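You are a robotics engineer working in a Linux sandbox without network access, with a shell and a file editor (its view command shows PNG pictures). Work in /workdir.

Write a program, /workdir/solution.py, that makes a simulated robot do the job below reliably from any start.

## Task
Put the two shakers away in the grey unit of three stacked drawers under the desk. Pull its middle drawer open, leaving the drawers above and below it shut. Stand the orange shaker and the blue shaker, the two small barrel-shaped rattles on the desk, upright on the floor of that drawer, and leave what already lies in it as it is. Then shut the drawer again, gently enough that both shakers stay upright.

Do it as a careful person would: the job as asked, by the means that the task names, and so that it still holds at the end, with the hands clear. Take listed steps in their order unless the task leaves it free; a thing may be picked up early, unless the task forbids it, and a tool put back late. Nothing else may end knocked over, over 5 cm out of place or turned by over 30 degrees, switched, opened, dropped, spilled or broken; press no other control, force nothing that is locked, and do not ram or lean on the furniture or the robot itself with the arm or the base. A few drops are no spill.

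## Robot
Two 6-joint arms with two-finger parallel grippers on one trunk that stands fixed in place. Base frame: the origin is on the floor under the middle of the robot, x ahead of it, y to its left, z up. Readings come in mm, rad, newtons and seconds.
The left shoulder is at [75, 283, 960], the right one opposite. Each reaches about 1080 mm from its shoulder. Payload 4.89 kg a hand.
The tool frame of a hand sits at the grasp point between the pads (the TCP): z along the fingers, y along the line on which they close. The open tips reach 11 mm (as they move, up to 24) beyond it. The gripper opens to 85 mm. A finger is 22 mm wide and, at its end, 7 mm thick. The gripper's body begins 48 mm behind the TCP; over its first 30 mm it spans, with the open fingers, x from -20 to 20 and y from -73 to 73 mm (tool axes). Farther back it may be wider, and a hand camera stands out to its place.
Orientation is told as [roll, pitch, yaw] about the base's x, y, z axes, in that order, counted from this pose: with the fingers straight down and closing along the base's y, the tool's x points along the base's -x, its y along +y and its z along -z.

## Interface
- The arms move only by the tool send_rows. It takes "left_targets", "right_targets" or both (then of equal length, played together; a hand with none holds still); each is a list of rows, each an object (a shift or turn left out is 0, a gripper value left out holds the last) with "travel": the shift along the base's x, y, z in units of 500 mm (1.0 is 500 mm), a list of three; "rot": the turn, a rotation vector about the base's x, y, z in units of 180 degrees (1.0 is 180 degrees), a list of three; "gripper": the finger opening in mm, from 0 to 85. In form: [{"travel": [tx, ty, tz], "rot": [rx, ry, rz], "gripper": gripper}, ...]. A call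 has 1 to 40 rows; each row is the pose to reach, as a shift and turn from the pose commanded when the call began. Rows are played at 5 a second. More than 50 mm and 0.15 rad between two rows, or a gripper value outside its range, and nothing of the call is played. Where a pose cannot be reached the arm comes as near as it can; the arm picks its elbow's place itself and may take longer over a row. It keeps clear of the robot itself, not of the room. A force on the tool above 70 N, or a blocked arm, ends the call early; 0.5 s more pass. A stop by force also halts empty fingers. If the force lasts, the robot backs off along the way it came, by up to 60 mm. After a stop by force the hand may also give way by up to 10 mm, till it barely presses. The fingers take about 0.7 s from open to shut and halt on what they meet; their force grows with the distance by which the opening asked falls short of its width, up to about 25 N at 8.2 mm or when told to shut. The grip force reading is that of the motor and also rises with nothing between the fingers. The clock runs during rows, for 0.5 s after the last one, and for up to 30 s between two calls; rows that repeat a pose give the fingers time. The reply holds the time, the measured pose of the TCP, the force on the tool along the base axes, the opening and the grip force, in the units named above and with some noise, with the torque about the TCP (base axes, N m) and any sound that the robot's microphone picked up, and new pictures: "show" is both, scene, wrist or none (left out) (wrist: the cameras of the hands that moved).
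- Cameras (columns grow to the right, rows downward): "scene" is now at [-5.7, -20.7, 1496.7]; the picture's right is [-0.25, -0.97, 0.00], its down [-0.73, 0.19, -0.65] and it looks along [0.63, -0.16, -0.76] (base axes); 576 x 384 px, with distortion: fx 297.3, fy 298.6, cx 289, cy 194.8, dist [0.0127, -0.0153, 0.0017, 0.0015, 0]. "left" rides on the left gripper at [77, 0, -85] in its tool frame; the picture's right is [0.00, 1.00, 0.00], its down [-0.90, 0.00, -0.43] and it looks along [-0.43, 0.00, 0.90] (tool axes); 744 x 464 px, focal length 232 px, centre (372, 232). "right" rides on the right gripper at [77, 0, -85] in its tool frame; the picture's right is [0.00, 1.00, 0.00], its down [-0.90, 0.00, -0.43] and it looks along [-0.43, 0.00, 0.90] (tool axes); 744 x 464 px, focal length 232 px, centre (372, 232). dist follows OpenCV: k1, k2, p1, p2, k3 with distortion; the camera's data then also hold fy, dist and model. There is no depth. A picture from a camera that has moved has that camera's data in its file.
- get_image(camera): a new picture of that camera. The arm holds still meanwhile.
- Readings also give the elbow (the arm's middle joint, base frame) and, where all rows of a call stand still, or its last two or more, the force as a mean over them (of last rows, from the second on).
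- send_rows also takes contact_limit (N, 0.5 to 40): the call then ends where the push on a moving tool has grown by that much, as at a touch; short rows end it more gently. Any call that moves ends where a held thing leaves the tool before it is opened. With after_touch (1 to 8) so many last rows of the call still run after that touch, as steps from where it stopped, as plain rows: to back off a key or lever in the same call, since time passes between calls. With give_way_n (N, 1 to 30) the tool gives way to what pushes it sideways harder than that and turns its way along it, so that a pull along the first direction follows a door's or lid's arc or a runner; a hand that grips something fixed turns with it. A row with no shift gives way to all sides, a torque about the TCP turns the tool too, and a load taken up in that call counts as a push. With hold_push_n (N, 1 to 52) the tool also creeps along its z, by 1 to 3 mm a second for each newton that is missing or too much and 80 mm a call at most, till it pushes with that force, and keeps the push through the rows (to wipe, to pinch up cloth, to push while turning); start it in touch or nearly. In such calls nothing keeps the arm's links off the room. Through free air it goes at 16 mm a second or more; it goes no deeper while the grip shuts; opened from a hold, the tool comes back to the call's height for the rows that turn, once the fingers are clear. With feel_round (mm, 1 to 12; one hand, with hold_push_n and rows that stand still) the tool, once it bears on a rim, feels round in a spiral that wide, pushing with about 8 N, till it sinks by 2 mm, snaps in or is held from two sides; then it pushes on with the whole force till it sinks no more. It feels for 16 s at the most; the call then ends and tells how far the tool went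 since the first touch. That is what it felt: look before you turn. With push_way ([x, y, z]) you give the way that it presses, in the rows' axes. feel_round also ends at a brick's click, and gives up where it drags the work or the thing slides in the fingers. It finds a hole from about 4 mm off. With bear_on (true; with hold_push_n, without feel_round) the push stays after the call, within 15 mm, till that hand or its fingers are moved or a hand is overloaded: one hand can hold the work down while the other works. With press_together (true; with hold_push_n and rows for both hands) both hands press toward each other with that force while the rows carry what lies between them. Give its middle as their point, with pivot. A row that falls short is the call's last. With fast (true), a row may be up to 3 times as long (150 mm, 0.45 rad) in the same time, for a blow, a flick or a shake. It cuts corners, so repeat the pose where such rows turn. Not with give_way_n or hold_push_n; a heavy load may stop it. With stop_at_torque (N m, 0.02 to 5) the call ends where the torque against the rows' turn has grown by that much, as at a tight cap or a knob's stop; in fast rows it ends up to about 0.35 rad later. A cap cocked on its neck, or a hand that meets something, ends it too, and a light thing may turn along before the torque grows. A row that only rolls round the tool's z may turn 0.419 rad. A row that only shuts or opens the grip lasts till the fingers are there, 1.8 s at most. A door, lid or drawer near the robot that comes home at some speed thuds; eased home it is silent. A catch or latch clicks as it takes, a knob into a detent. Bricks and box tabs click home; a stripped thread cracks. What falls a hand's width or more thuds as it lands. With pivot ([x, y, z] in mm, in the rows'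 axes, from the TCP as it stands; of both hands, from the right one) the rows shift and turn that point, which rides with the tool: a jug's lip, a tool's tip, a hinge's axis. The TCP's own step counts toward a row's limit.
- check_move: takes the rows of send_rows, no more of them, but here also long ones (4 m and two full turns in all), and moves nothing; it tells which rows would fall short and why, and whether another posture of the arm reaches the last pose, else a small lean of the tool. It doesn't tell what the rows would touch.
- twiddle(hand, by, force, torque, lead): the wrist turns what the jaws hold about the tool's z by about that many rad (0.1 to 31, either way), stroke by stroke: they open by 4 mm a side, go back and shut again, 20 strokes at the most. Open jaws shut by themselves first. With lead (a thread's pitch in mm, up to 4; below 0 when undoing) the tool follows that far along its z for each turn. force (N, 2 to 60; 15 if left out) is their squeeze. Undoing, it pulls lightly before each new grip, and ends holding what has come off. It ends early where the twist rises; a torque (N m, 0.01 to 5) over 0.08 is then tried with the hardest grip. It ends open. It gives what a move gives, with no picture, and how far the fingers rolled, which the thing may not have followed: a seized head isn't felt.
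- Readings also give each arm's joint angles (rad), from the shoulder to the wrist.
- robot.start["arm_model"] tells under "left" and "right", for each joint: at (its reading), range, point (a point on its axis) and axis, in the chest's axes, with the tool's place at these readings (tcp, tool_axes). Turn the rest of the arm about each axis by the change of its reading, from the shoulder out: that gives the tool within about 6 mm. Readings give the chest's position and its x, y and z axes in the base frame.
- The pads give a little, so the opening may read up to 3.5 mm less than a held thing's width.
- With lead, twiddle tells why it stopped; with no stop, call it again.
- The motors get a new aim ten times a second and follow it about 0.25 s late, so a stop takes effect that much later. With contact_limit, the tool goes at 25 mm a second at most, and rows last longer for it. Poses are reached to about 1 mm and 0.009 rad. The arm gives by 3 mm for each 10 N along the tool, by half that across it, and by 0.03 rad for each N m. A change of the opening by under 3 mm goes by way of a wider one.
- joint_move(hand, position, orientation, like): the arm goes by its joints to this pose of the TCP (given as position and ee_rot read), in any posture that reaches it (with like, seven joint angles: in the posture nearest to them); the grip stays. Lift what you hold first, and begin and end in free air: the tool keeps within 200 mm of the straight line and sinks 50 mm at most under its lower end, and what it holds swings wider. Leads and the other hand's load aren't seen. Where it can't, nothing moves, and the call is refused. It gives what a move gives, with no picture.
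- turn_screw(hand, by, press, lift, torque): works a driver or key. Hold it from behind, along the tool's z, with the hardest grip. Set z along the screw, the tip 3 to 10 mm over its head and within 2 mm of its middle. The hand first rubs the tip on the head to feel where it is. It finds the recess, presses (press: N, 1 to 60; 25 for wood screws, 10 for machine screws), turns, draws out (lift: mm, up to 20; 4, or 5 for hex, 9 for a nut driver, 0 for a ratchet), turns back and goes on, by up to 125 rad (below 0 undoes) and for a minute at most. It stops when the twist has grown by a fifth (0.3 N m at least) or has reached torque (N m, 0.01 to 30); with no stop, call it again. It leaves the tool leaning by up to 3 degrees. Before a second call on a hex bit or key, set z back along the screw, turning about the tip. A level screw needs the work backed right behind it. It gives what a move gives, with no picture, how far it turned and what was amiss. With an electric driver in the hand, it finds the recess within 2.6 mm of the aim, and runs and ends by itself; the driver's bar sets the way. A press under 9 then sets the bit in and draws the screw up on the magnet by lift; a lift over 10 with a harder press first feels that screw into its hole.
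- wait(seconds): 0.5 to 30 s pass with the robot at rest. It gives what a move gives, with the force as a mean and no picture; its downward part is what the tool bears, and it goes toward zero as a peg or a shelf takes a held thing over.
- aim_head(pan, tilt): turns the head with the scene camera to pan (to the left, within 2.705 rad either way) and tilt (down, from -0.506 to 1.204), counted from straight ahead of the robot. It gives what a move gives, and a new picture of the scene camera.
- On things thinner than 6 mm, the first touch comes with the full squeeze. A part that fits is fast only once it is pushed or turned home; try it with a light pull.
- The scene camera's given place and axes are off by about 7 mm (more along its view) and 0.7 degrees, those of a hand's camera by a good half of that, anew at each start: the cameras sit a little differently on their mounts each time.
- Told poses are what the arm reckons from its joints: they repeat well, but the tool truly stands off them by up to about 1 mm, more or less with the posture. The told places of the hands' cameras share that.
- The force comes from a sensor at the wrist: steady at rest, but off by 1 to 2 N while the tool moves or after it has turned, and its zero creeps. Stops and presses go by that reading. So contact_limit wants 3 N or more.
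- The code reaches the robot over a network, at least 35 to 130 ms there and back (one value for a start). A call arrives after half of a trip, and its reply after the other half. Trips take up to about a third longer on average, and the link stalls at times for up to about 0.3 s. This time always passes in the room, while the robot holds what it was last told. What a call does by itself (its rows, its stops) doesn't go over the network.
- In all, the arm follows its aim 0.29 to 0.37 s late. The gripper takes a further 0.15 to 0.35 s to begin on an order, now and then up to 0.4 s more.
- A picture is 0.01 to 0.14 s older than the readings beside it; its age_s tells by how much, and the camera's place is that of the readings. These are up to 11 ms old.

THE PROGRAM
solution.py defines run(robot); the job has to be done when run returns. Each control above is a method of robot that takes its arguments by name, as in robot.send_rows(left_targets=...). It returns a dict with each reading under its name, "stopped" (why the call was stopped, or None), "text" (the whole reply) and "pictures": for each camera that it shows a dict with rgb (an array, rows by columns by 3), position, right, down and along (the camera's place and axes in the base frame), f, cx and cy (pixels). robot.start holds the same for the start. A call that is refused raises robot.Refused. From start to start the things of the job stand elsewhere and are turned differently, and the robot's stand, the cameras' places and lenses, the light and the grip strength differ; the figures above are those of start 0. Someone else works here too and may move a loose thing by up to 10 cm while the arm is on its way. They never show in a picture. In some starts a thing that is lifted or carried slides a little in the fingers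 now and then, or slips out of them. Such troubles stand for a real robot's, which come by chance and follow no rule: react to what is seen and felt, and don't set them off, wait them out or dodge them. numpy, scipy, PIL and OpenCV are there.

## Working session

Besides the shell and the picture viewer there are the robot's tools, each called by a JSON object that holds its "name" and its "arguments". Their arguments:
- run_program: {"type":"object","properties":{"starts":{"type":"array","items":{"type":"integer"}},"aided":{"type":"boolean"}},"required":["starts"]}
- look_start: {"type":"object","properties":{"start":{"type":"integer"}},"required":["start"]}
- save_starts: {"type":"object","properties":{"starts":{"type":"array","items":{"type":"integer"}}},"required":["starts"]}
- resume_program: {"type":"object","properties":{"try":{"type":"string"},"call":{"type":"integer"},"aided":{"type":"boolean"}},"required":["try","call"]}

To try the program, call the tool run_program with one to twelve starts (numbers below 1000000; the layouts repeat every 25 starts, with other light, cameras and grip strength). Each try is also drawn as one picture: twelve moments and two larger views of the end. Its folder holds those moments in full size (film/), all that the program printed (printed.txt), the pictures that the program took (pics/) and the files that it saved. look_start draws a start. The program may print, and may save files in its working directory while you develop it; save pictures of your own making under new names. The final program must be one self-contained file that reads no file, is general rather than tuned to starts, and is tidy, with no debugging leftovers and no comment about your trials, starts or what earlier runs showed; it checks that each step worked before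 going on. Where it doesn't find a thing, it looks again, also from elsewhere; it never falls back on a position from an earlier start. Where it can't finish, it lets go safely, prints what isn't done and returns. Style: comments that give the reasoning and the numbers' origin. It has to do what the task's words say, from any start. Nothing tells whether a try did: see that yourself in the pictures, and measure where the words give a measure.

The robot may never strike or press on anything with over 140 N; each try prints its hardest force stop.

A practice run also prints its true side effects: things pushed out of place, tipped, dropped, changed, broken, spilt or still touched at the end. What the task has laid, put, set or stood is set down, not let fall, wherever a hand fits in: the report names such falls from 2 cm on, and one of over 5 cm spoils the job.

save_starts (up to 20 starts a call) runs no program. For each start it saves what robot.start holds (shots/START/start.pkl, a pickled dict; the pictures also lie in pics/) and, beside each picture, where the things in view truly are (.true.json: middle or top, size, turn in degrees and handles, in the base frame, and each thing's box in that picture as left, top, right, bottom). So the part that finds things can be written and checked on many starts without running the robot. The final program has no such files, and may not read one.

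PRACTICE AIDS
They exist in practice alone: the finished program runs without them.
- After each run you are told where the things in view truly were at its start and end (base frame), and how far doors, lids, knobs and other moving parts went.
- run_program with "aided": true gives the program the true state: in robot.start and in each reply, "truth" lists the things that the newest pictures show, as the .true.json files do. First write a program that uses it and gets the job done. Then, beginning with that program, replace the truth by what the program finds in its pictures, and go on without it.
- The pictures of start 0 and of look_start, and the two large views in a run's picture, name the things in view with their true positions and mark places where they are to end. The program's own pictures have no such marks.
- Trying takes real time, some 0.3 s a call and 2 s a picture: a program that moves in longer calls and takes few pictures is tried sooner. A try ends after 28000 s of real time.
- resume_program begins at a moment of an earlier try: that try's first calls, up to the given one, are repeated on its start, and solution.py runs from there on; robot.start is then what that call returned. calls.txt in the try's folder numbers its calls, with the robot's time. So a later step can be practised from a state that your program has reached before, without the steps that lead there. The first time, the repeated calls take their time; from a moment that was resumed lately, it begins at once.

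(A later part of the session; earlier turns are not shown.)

View /workdir/view/sc0.png

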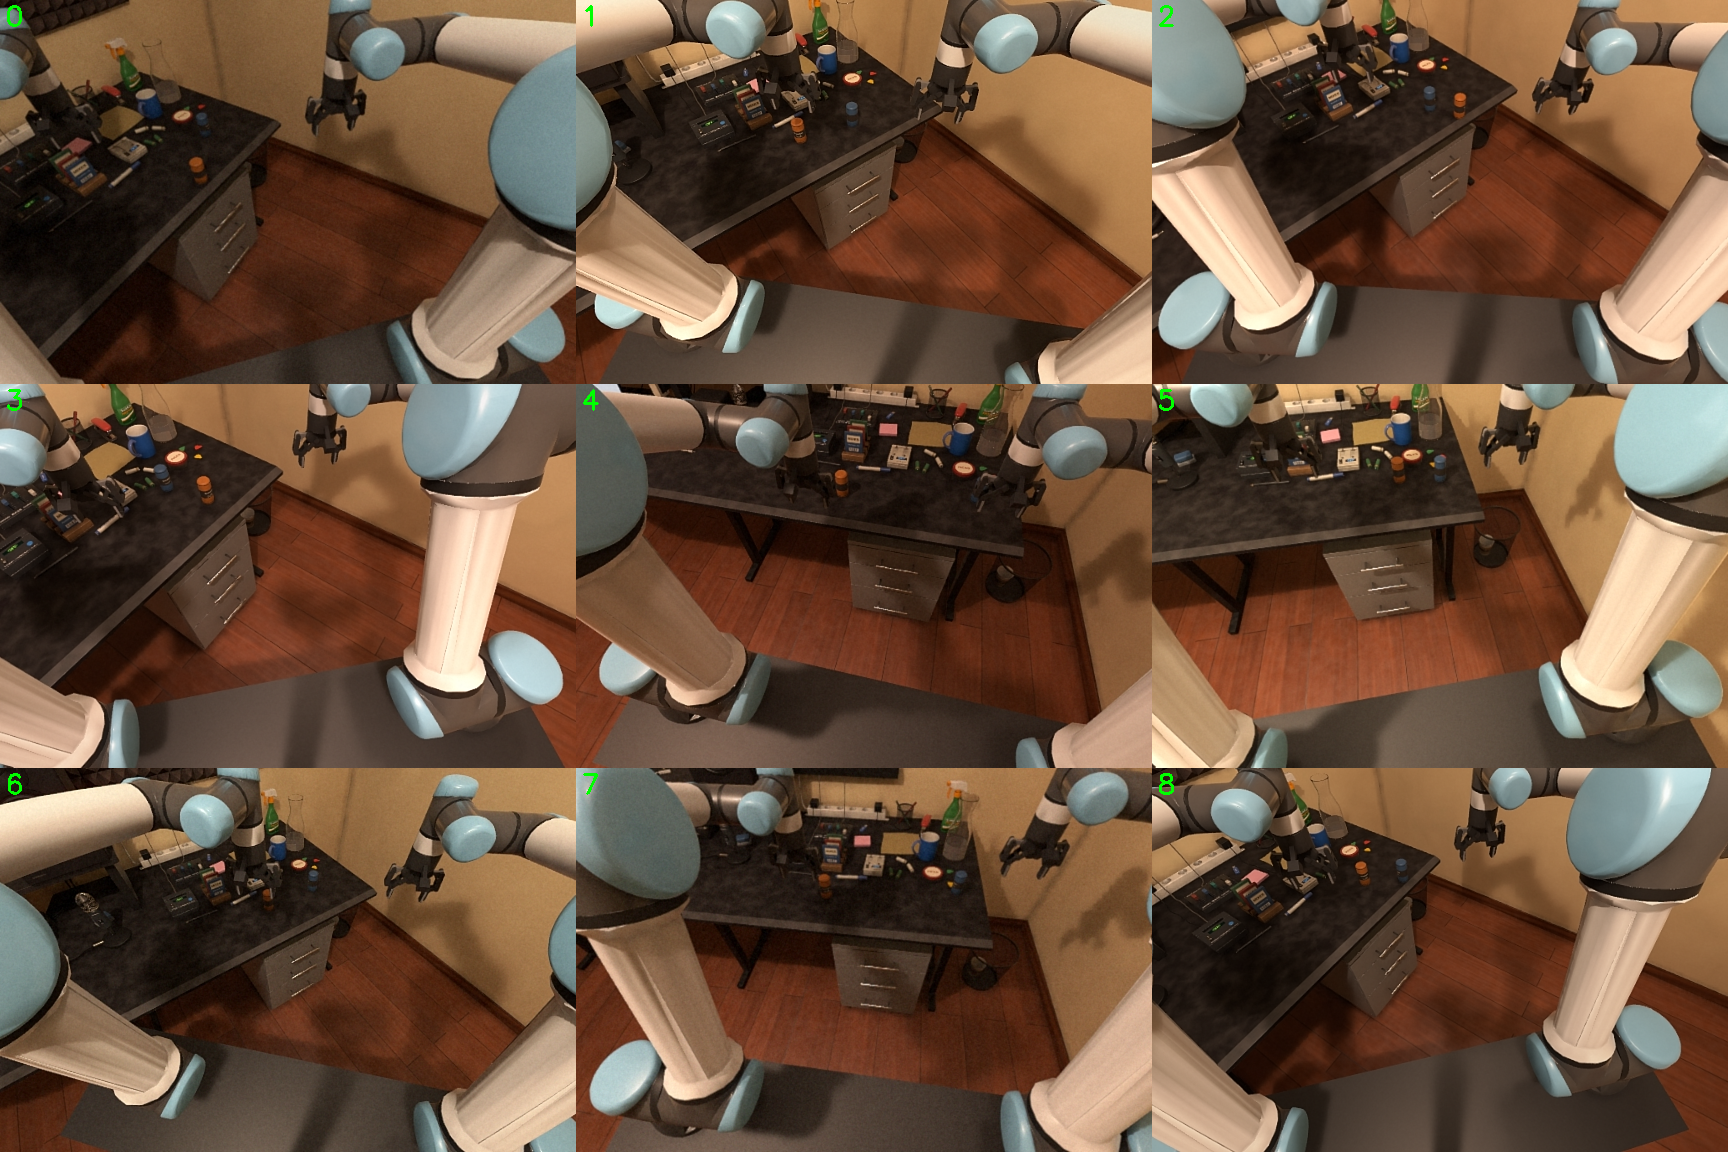

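View /workdir/view/sc1.png

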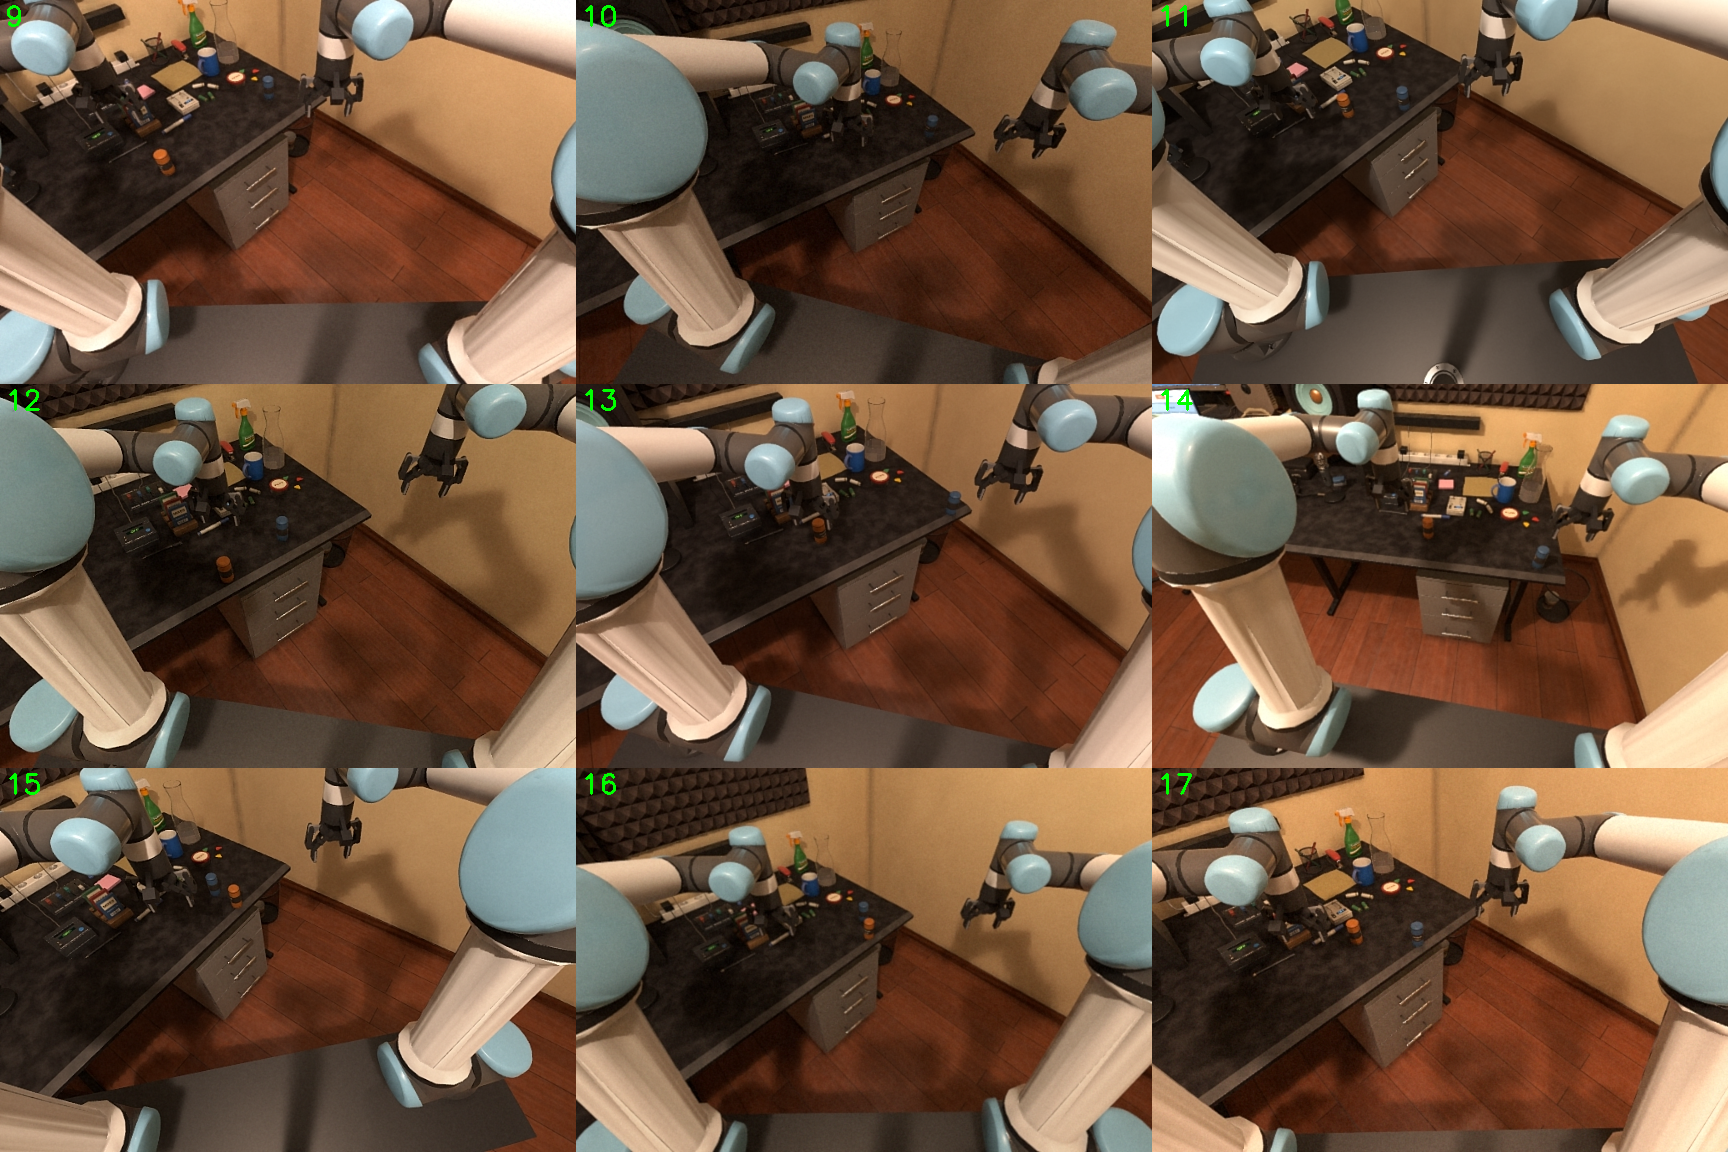

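```bash
cd /workdir; python3 - <<'E'
import pickle,numpy as np,cv2
ims=[]
for i in [1,4,9,14]:
    s=pickle.load(open(f'shots/{i}/start.pkl','rb'))
    row=[]
    for c in ('left','right'):
        im=cv2.cvtColor(s['pictures'][c]['rgb'],cv2.COLOR_RGB2BGR).copy()
        cv2.putText(im,str(i)+c,(5,25),0,0.9,(0,255,0),2)
        row.append(im)
    ims.append(np.hstack(row))
cv2.imwrite('view/w0.png',np.vstack(ims[:2]))
cv2.imwrite('view/w1.png',np.vstack(ims[2:]))
for i in range(0,32,3):
    s=pickle.load(open(f'shots/{i}/start.pkl','rb'))
    print(i,[(c,p['f'],p['cx'],p['cy'],p.get('dist'),p['rgb'].shape) for c,p in s['pictures'].items()])
E
```

```text
0 [('scene', 297.3, 289.0, 194.8, array([ 0.0127, -0.0153,  0.0017,  0.0015,  0.    ]), (384, 576, 3)), ('right', 231.6, 372.0, 232.0, None, (464, 744, 3)), ('left', 231.6, 372.0, 232.0, None, (464, 744, 3))]
3 [('scene', 302.2, 289.0, 194.8, array([ 0.0127, -0.0153,  0.0017,  0.0015,  0.    ]), (384, 576, 3)), ('right', 231.6, 372.0, 232.0, None, (464, 744, 3)), ('left', 231.6, 372.0, 232.0, None, (464, 744, 3))]
6 [('scene', 242.3, 289.0, 194.8, array([ 0.0127, -0.0153,  0.0017,  0.0015,  0.    ]), (384, 576, 3)), ('right', 231.6, 372.0, 232.0, None, (464, 744, 3)), ('left', 231.6, 372.0, 232.0, None, (464, 744, 3))]
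9 [('scene', 281.1, 289.0, 194.8, array([ 0.0127, -0.0153,  0.0017,  0.0015,  0.    ]), (384, 576, 3)), ('right', 231.6, 372.0, 232.0, None, (464, 744, 3)), ('left', 231.6, 372.0, 232.0, None, (464, 744, 3))]
12 [('scene', 287.3, 289.0, 194.8, array([ 0.0127, -0.0153,  0.0017,  0.0015,  0.    ]), (384, 576, 3)), ('right', 231.6, 372.0, 232.0, None, (464, 744, 3)), ('left', 231.6, 372.0, 232.0, None, (464, 744, 3))]
15 [('scene', 257.5, 289.0, 194.8, array([ 0.0127, -0.0153,  0.0017,  0.0015,  0.    ]), (384, 576, 3)), ('right', 231.6, 372.0, 232.0, None, (464, 744, 3)), ('left', 231.6, 372.0, 232.0, None, (464, 744, 3))]
18 [('scene', 285.9, 289.0, 194.8, array([ 0.0127, -0.0153,  0.0017,  0.0015,  0.    ]), (384, 576, 3)), ('right', 231.6, 372.0, 232.0, None, (464, 744, 3)), ('left', 231.6, 372.0, 232.0, None, (464, 744, 3))]
21 [('scene', 266.2, 289.0, 194.8, array([ 0.0127, -0.0153,  0.0017,  0.0015,  0.    ]), (384, 576, 3)), ('right', 231.6, 372.0, 232.0, None, (464, 744, 3)), ('left', 231.6, 372.0, 232.0, None, (464, 744, 3))]
24 [('scene', 298.8, 289.0, 194.8, array([ 0.0127, -0.0153,  0.0017,  0.0015,  0.    ]), (384, 576, 3)), ('right', 231.6, 372.0, 232.0, None, (464, 744, 3)), ('left', 231.6, 372.0, 232.0, None, (464, 744, 3))]
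27 [('scene', 241.9, 289.0, 194.8, array([ 0.0127, -0.0153,  0.0017,  0.0015,  0.    ]), (384, 576, 3)), ('right', 231.6, 372.0, 232.0, None, (464, 744, 3)), ('left', 231.6, 372.0, 232.0, None, (464, 744, 3))]
30 [('scene', 248.4, 289.0, 194.8, array([ 0.0127, -0.0153,  0.0017,  0.0015,  0.    ]), (384, 576, 3)), ('right', 231.6, 372.0, 232.0, None, (464, 744, 3)), ('left', 231.6, 372.0, 232.0, None, (464, 744, 3))]
```

View /workdir/view/w0.png

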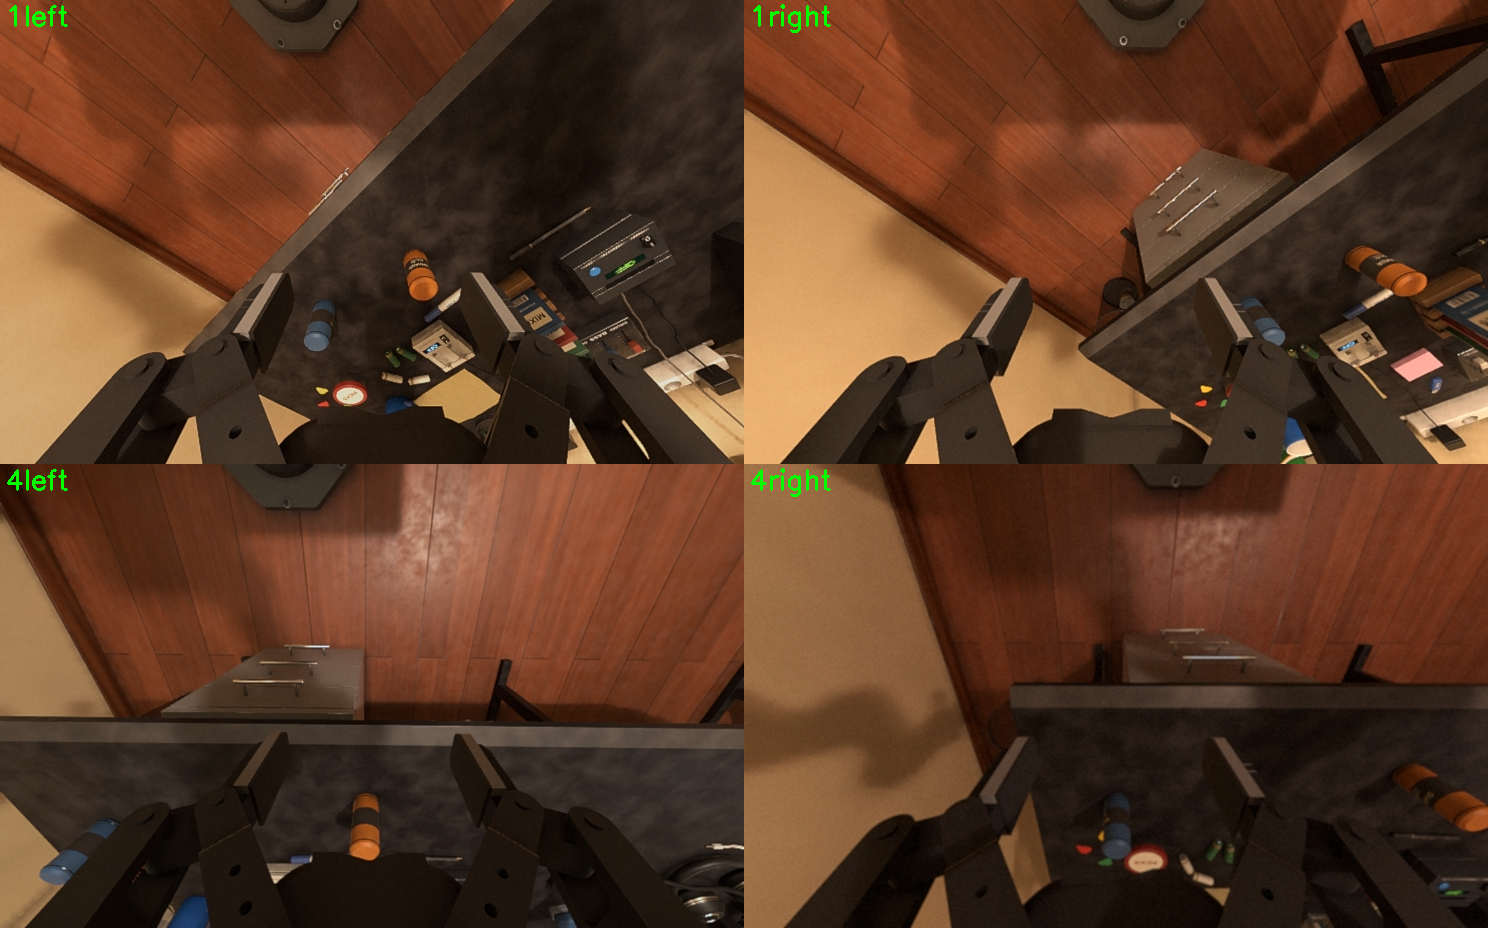

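View /workdir/view/w1.png

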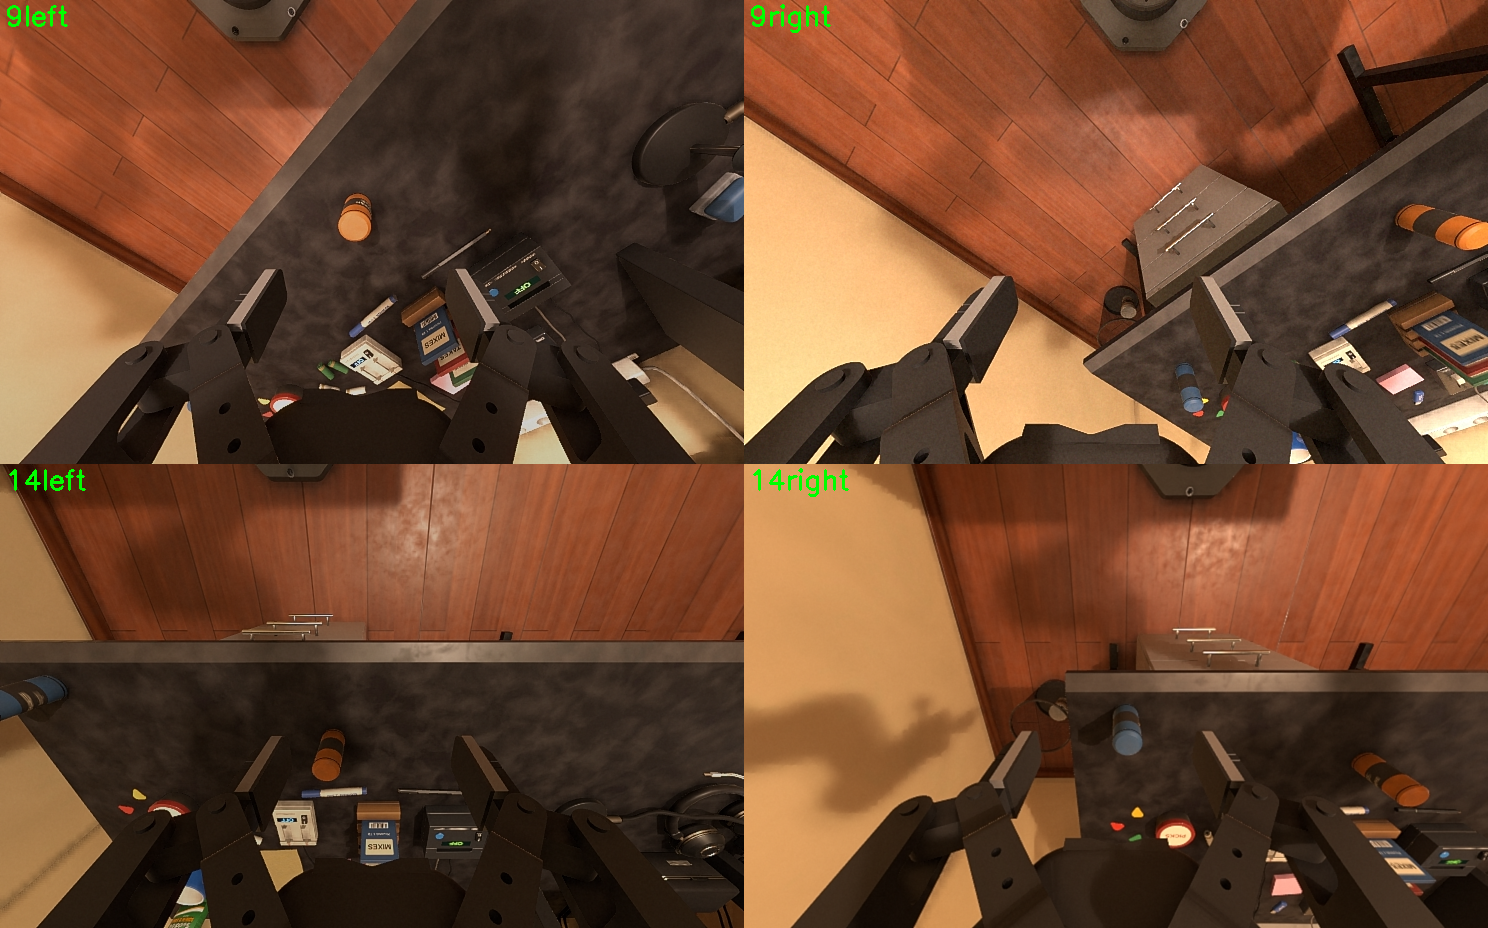

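{"name": "look_start", "arguments": {"start": 4}}

```text
t: 0.0
left_position: [536.4, 288.3, 949.2]
left_ee_rot: [0.0, -0.002, 0.0]
left_contact_force: [0.0, 0.0, 0.0]
left_torque: [0.0, 0.0, 0.0]
left_width: 85.2
left_grasp_force: 0.0
left_joint angles: [-0.005, 0.08, 0.0, 2.004, 2.086, 1.571, -0.005]
left_elbow: [94.0, 413.1, 1384.2]
right_position: [595.9, -193.1, 961.4]
right_ee_rot: [0.0, 0.0, 0.0]
right_contact_force: [0.0, 0.0, 0.0]
right_torque: [0.0, 0.0, 0.0]
right_width: 85.2
right_grasp_force: 0.1
right_joint angles: [0.168, 0.265, 0.0, 1.745, 2.011, 1.571, 0.169]
right_elbow: [168.7, -393.9, 1370.1]
chest position: [0.1, 0.1, 959.9]
chest axes: [[1.0, -0.0002, 0.0], [0.0002, 1.0, 0.0], [0.0, 0.0, 1.0]]
head pan, tilt: [0.218, 0.981]
pictures: runs/003_start4/pics/000_scene.png, runs/003_start4/pics/000_right.png, runs/003_start4/pics/000_left.png
```

```bash
cd /workdir; cat > dev/util.py <<'E'
import pickle,json,glob,numpy as np,cv2
def load(i):
    s=pickle.load(open(f'/workdir/shots/{i}/start.pkl','rb'))
    th={}
    for f in glob.glob(f'/workdir/shots/{i}/pics/*.true.json'):
        for t in json.load(open(f))['things']: th[(t['name'],tuple(t['centre']))]=t
    s['things']=list(th.values())
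    d=[t for t in s['things'] if 'drawer' in t['name']][0]
    a=np.array(d['axis']);a/=np.linalg.norm(a)
    h=np.array(d['handles'][0]);
    u=-a; v=np.cross([0,0,1],u)
    s['R']=np.array([u,v,[0,0,1]]).T; s['o']=np.array([h[0],h[1],0.])
    return s
def loadpic(path):
    p=json.load(open(path.replace('.png','.json')))
    for k in ('position','right','down','along','dist'):
        if k in p: p[k]=np.array(p[k],float)
    p['rgb']=cv2.cvtColor(cv2.imread(path),cv2.COLOR_BGR2RGB)
    return p
def proj(p,P):
    P=np.asarray(P,float)-p['position']
    z=P@p['along'];x=P@p['right']/z;y=P@p['down']/z
    if p.get('dist') is not None:
        k1,k2,p1,p2,k3=p['dist'];r=x*x+y*y;g=1+k1*r+k2*r*r+k3*r**3
        x,y=x*g+2*p1*x*y+p2*(r+2*x*x),y*g+p1*(r+2*y*y)+2*p2*x*y
    return np.stack([x*p['f']+p['cx'],y*p.get('fy',p['f'])+p['cy']],-1)
def ray(p,uv):
    uv=np.asarray(uv,float)
    K=np.array([[p['f'],0,p['cx']],[0,p.get('fy',p['f']),p['cy']],[0,0,1]])
    xy=cv2.undistortPoints(uv.reshape(-1,1,2),K,p.get('dist')).reshape(uv.shape)
    d=xy[...,:1]*p['right']+xy[...,1:]*p['down']+p['along']
    return d/np.linalg.norm(d,axis=-1,keepdims=True)
def onz(p,uv,z):
    d=ray(p,uv);return p['position']+d*((z-p['position'][2])/d[...,2:])
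def rect(p,o,e1,e2,r1,r2,res=1.):
    a=np.arange(r1[0],r1[1],res*np.sign(r1[1]-r1[0]));b=np.arange(r2[0],r2[1],res*np.sign(r2[1]-r2[0]))
    P=o+a[None,:,None]*e1+b[:,None,None]*e2
    uv=proj(p,P).astype(np.float32)
    uv[((P-p['position'])@p['along'])<=0]=-10
    return cv2.remap(p['rgb'],uv[...,0],uv[...,1],cv2.INTER_CUBIC),a,b
def grid(im,a,b,step=100):
    im=cv2.cvtColor(im,cv2.COLOR_RGB2BGR).copy()
    for v in range(-3000,3000,step):
        i=np.argmin(abs(a-v))
        if abs(a[i]-v)<2 : cv2.line(im,(i,0),(i,8),(0,255,0),1);cv2.putText(im,str(v),(i-12,20),0,.35,(0,255,0),1); im[::6,i]=(0,255,0)
        j=np.argmin(abs(b-v))
        if abs(b[j]-v)<2 : cv2.line(im,(0,j),(8,j),(0,255,0),1);cv2.putText(im,str(v),(10,j+4),0,.35,(0,255,0),1); im[j,::6]=(0,255,0)
    return im
def bright(im,g=0.6): return (255*(im/255.)**g).astype(np.uint8)
E
cd dev; python3 - <<'E'
from util import *
for i in range(25):
    s=load(i);R,o=s['R'],s['o']
    print(i,'robot',np.round(-o@R),[ (np.round((np.array(t['centre'])-o)@R)[:2]).tolist() for t in s['things'] if t['name']=='shaker'])
s=load(0);R,o=s['R'],s['o']
for t in s['things']: print(t['name'],np.round((np.array(t['centre'])-o)@R),t.get('size'))
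ims=[]
for i,c in [(5,'scene'),(9,'scene')]:
    s=load(i);R,o=s['R'],s['o']
    im,a,b=rect(s['pictures'][c],o+[0,0,750],R[:,1],R[:,0],(900,-700),(900,-300),2)
    ims.append(grid(bright(im),a,b))
cv2.imwrite('../view/a.png',np.hstack(ims))
ims=[]
for i,c in [(5,'scene'),(9,'scene'),(9,'right'),(4,'left')]:
    s=load(i);R,o=s['R'],s['o']
    im,a,b=rect(s['pictures'][c],o+R[:,0]*35,R[:,1],R[:,2],(300,-300),(760,-60),1.5)
    ims.append(grid(bright(im),a,b))
cv2.imwrite('../view/b.png',np.hstack(ims))
E
```

```text
0 robot [-574.  511.    0.] [[37.0, 41.0], [192.0, -163.0]]
1 robot [-574.  410.    0.] [[162.0, 169.0], [120.0, -34.0]]
2 robot [-574.  511.    0.] [[18.0, -86.0], [124.0, -30.0]]
3 robot [-574.  410.    0.] [[91.0, -97.0], [256.0, -59.0]]
4 robot [-674.  -40.    0.] [[126.0, 241.0], [196.0, -236.0]]
5 robot [-724.  -90.    0.] [[222.0, -118.0], [203.0, -271.0]]
6 robot [-574.  460.    0.] [[165.0, 95.0], [163.0, -144.0]]
7 robot [-674.  -40.    0.] [[161.0, 239.0], [250.0, -277.0]]
8 robot [-574.  511.    0.] [[150.0, -78.0], [28.0, -177.0]]
9 robot [-624.  460.    0.] [[100.0, 308.0], [150.0, -211.0]]
10 robot [-574.  511.    0.] [[212.0, 45.0], [65.0, -188.0]]
11 robot [-624.  510.    0.] [[168.0, 165.0], [28.0, -8.0]]
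12 robot [-574.  410.    0.] [[30.0, 240.0], [76.0, -16.0]]
13 robot [-574.  460.    0.] [[153.0, 199.0], [7.0, -297.0]]
14 robot [-674.  -40.    0.] [[150.0, 166.0], [47.0, -289.0]]
15 robot [-574.  460.    0.] [[13.0, -59.0], [132.0, -62.0]]
16 robot [-574.  511.    0.] [[16.0, -112.0], [119.0, -184.0]]
17 robot [-574.  460.    0.] [[182.0, 100.0], [15.0, -46.0]]
18 robot [-624.  410.    0.] [[187.0, -58.0], [60.0, -200.0]]
19 robot [-624.  460.    0.] [[46.0, 265.0], [192.0, -225.0]]
20 robot [-624.  409.    0.] [[230.0, 176.0], [227.0, 91.0]]
21 robot [-574.  460.    0.] [[190.0, 68.0], [247.0, -80.0]]
22 robot [-574.  410.    0.] [[148.0, 12.0], [75.0, -296.0]]
23 robot [-574.  410.    0.] [[192.0, 122.0], [121.0, -317.0]]
24 robot [-624.  460.    0.] [[122.0, -65.0], [13.0, 61.0]]
middle drawer unit drawer [214.   1. 349.] None
shaker [ 37.  41. 795.] [42.0, 42.0, 90.0]
shaker [ 192. -163.  795.] [42.0, 42.0, 90.0]
drive [344. 250. 808.] [70.0, 10.0, 100.0]
drive [386. 250. 808.] [70.0, 10.0, 100.0]
copy button [351. 373. 805.] None
marker [284. 159. 757.] [133.0, 17.0, 15.0]
pen [284. 365. 754.] [144.0, 12.0, 10.0]
drive [428. 251. 808.] [70.0, 10.0, 100.0]
charger switch [333.  97. 780.] None
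drive rack [386. 250. 765.] [90.0, 140.0, 30.0]
dock switch [350. 450. 806.] None
drive dock [378. 411. 777.] [120.0, 105.0, 54.0]
battery charger [368.  70. 765.] [80.0, 115.0, 30.0]
battery [336.  -6. 757.] [14.0, 14.0, 50.0]
battery [326. -40. 757.] [14.0, 14.0, 50.0]
```

View /workdir/view/a.png

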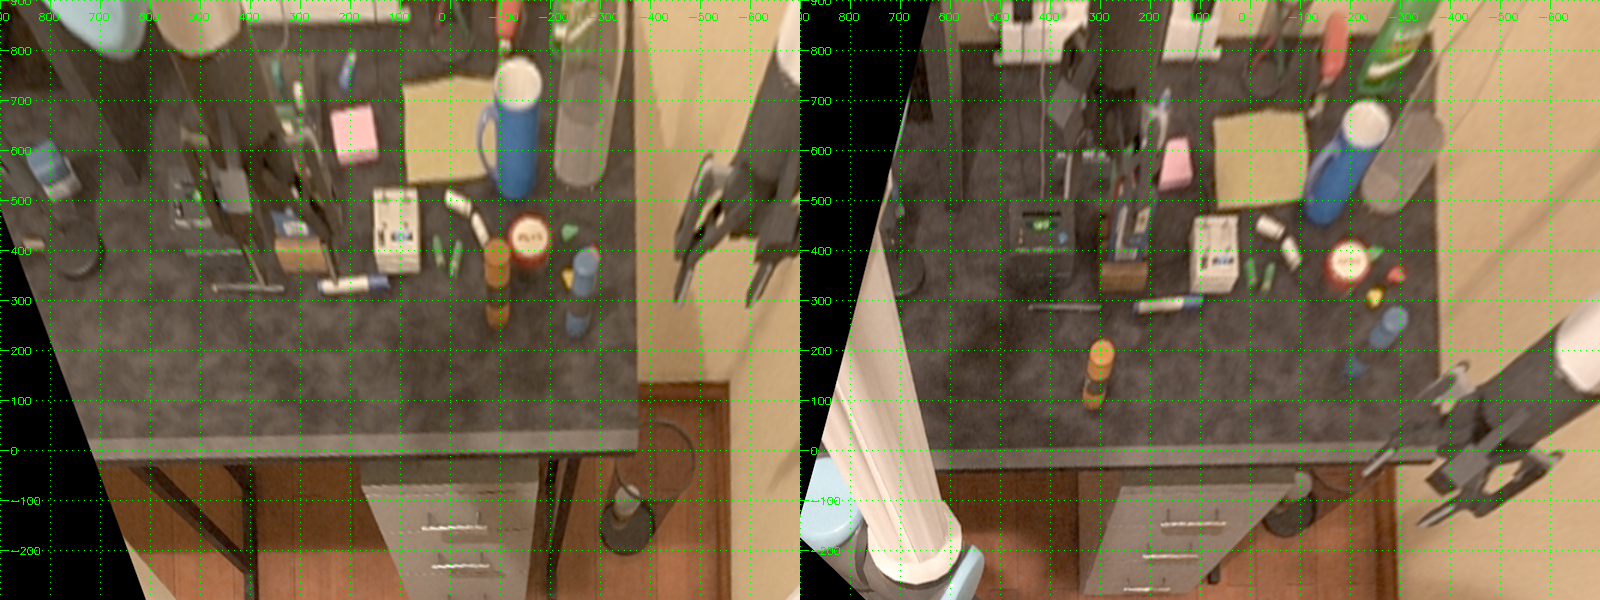

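View /workdir/view/b.png

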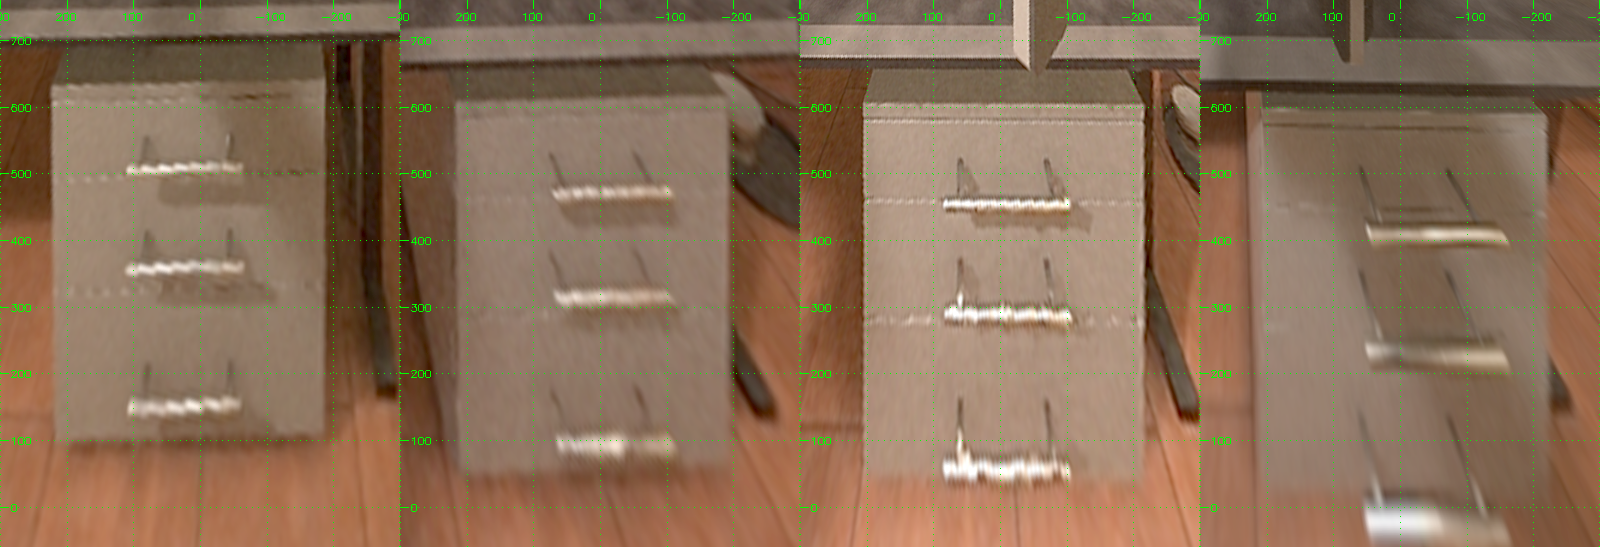

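```bash
cd /workdir/dev; python3 - <<'E'
from util import *
from scipy.spatial.transform import Rotation as Rot
np.set_printoptions(precision=3,suppress=True)
for i in (0,5):
  s=load(i)
  for h in ('left','right'):
    m=s['arm_model'][h]
    P=np.array(m['point']);A=np.array(m['axis']);q=m['at'];t=np.array(m['tcp']);T=np.array(m['tool_axes'])
    for j in range(7):
        if j==2: continue
        R=Rot.from_rotvec(-q[j]*A[j]/np.linalg.norm(A[j])).as_matrix()
        P[j+1:]=(P[j+1:]-P[j])@R.T+P[j];A[j+1:]=A[j+1:]@R.T;t=(t-P[j])@R.T+P[j];T=T@R.T
    print(h);print(np.hstack([P,A]));print(t);print(T)
ims=[]
s=load(9);R,o=s['R'],s['o']
im,a,b=rect(s['pictures']['right'],o,R[:,1],R[:,0],(1000,-1000),(500,-1000),2.5);ims.append(grid(bright(im),a,b))
s=load(11)
im,a,b=rect(s['pictures']['scene'],np.array([0,0,797.]),np.array([0,1,0]),np.array([1,0,0]),(800,-800),(900,-300),2);ims.append(grid(bright(im),a,b))
cv2.imwrite('../view/a.png',np.hstack(ims))
E
```

```text
left
[[ 60.    420.      0.      0.      0.     -1.   ]
 [ 59.995 281.993   0.     -0.      1.      0.   ]
 [ 59.995 281.993   0.      0.      0.      0.   ]
 [ 60.058 412.974 424.983  -0.      1.     -0.   ]
 [ 60.074 413.008 816.923   0.     -1.     -0.   ]
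 [ 60.054 285.967 816.923   1.      0.     -0.   ]
 [160.068 185.997 816.876   0.      1.      0.   ]]
[160.077  43.897 816.918]
[[-1.  0.  0.]
 [-0.  0. -1.]
 [-0. -1. -0.]]
right
[[  60.    -420.       0.       0.       0.       1.   ]
 [  60.028 -281.995    0.       0.       1.       0.   ]
 [  60.028 -281.995    0.       0.       0.       0.   ]
 [  60.008 -413.034  424.961    0.       1.       0.   ]
 [  59.984 -412.989  816.948   -0.      -1.      -0.   ]
 [  60.014 -285.985  816.948   -1.       0.      -0.   ]
 [ 160.018 -185.985  816.941   -0.       1.      -0.   ]]
[159.919 -43.985 816.892]
[[-1. -0. -0.]
 [-0.  0.  1.]
 [-0.  1. -0.]]
left
[[ 60.    420.      0.      0.      0.     -1.   ]
 [ 60.005 282.033   0.      0.      1.      0.   ]
 [ 60.005 282.033   0.      0.      0.      0.   ]
 [ 60.021 413.018 424.976   0.      1.      0.   ]
 [ 60.027 413.017 816.974  -0.     -1.      0.   ]
 [ 60.04  285.995 816.974   1.     -0.     -0.   ]
 [160.03  186.079 816.978   0.      1.      0.   ]]
[160.039  43.978 816.888]
[[-1.  0.  0.]
 [-0.  0. -1.]
 [-0. -1. -0.]]
right
[[  60.    -420.       0.       0.       0.       1.   ]
 [  60.012 -282.013    0.      -0.       1.       0.   ]
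 [  60.012 -282.013    0.       0.       0.       0.   ]
 [  60.029 -413.012  424.964   -0.       1.       0.   ]
 [  60.03  -412.971  816.931    0.      -1.       0.   ]
 [  60.032 -285.991  816.931   -1.      -0.       0.   ]
 [ 160.015 -186.009  816.9     -0.       1.       0.   ]]
[160.057 -43.909 816.959]
[[-1. -0.  0.]
 [ 0. -0.  1.]
 [-0.  1.  0.]]
```

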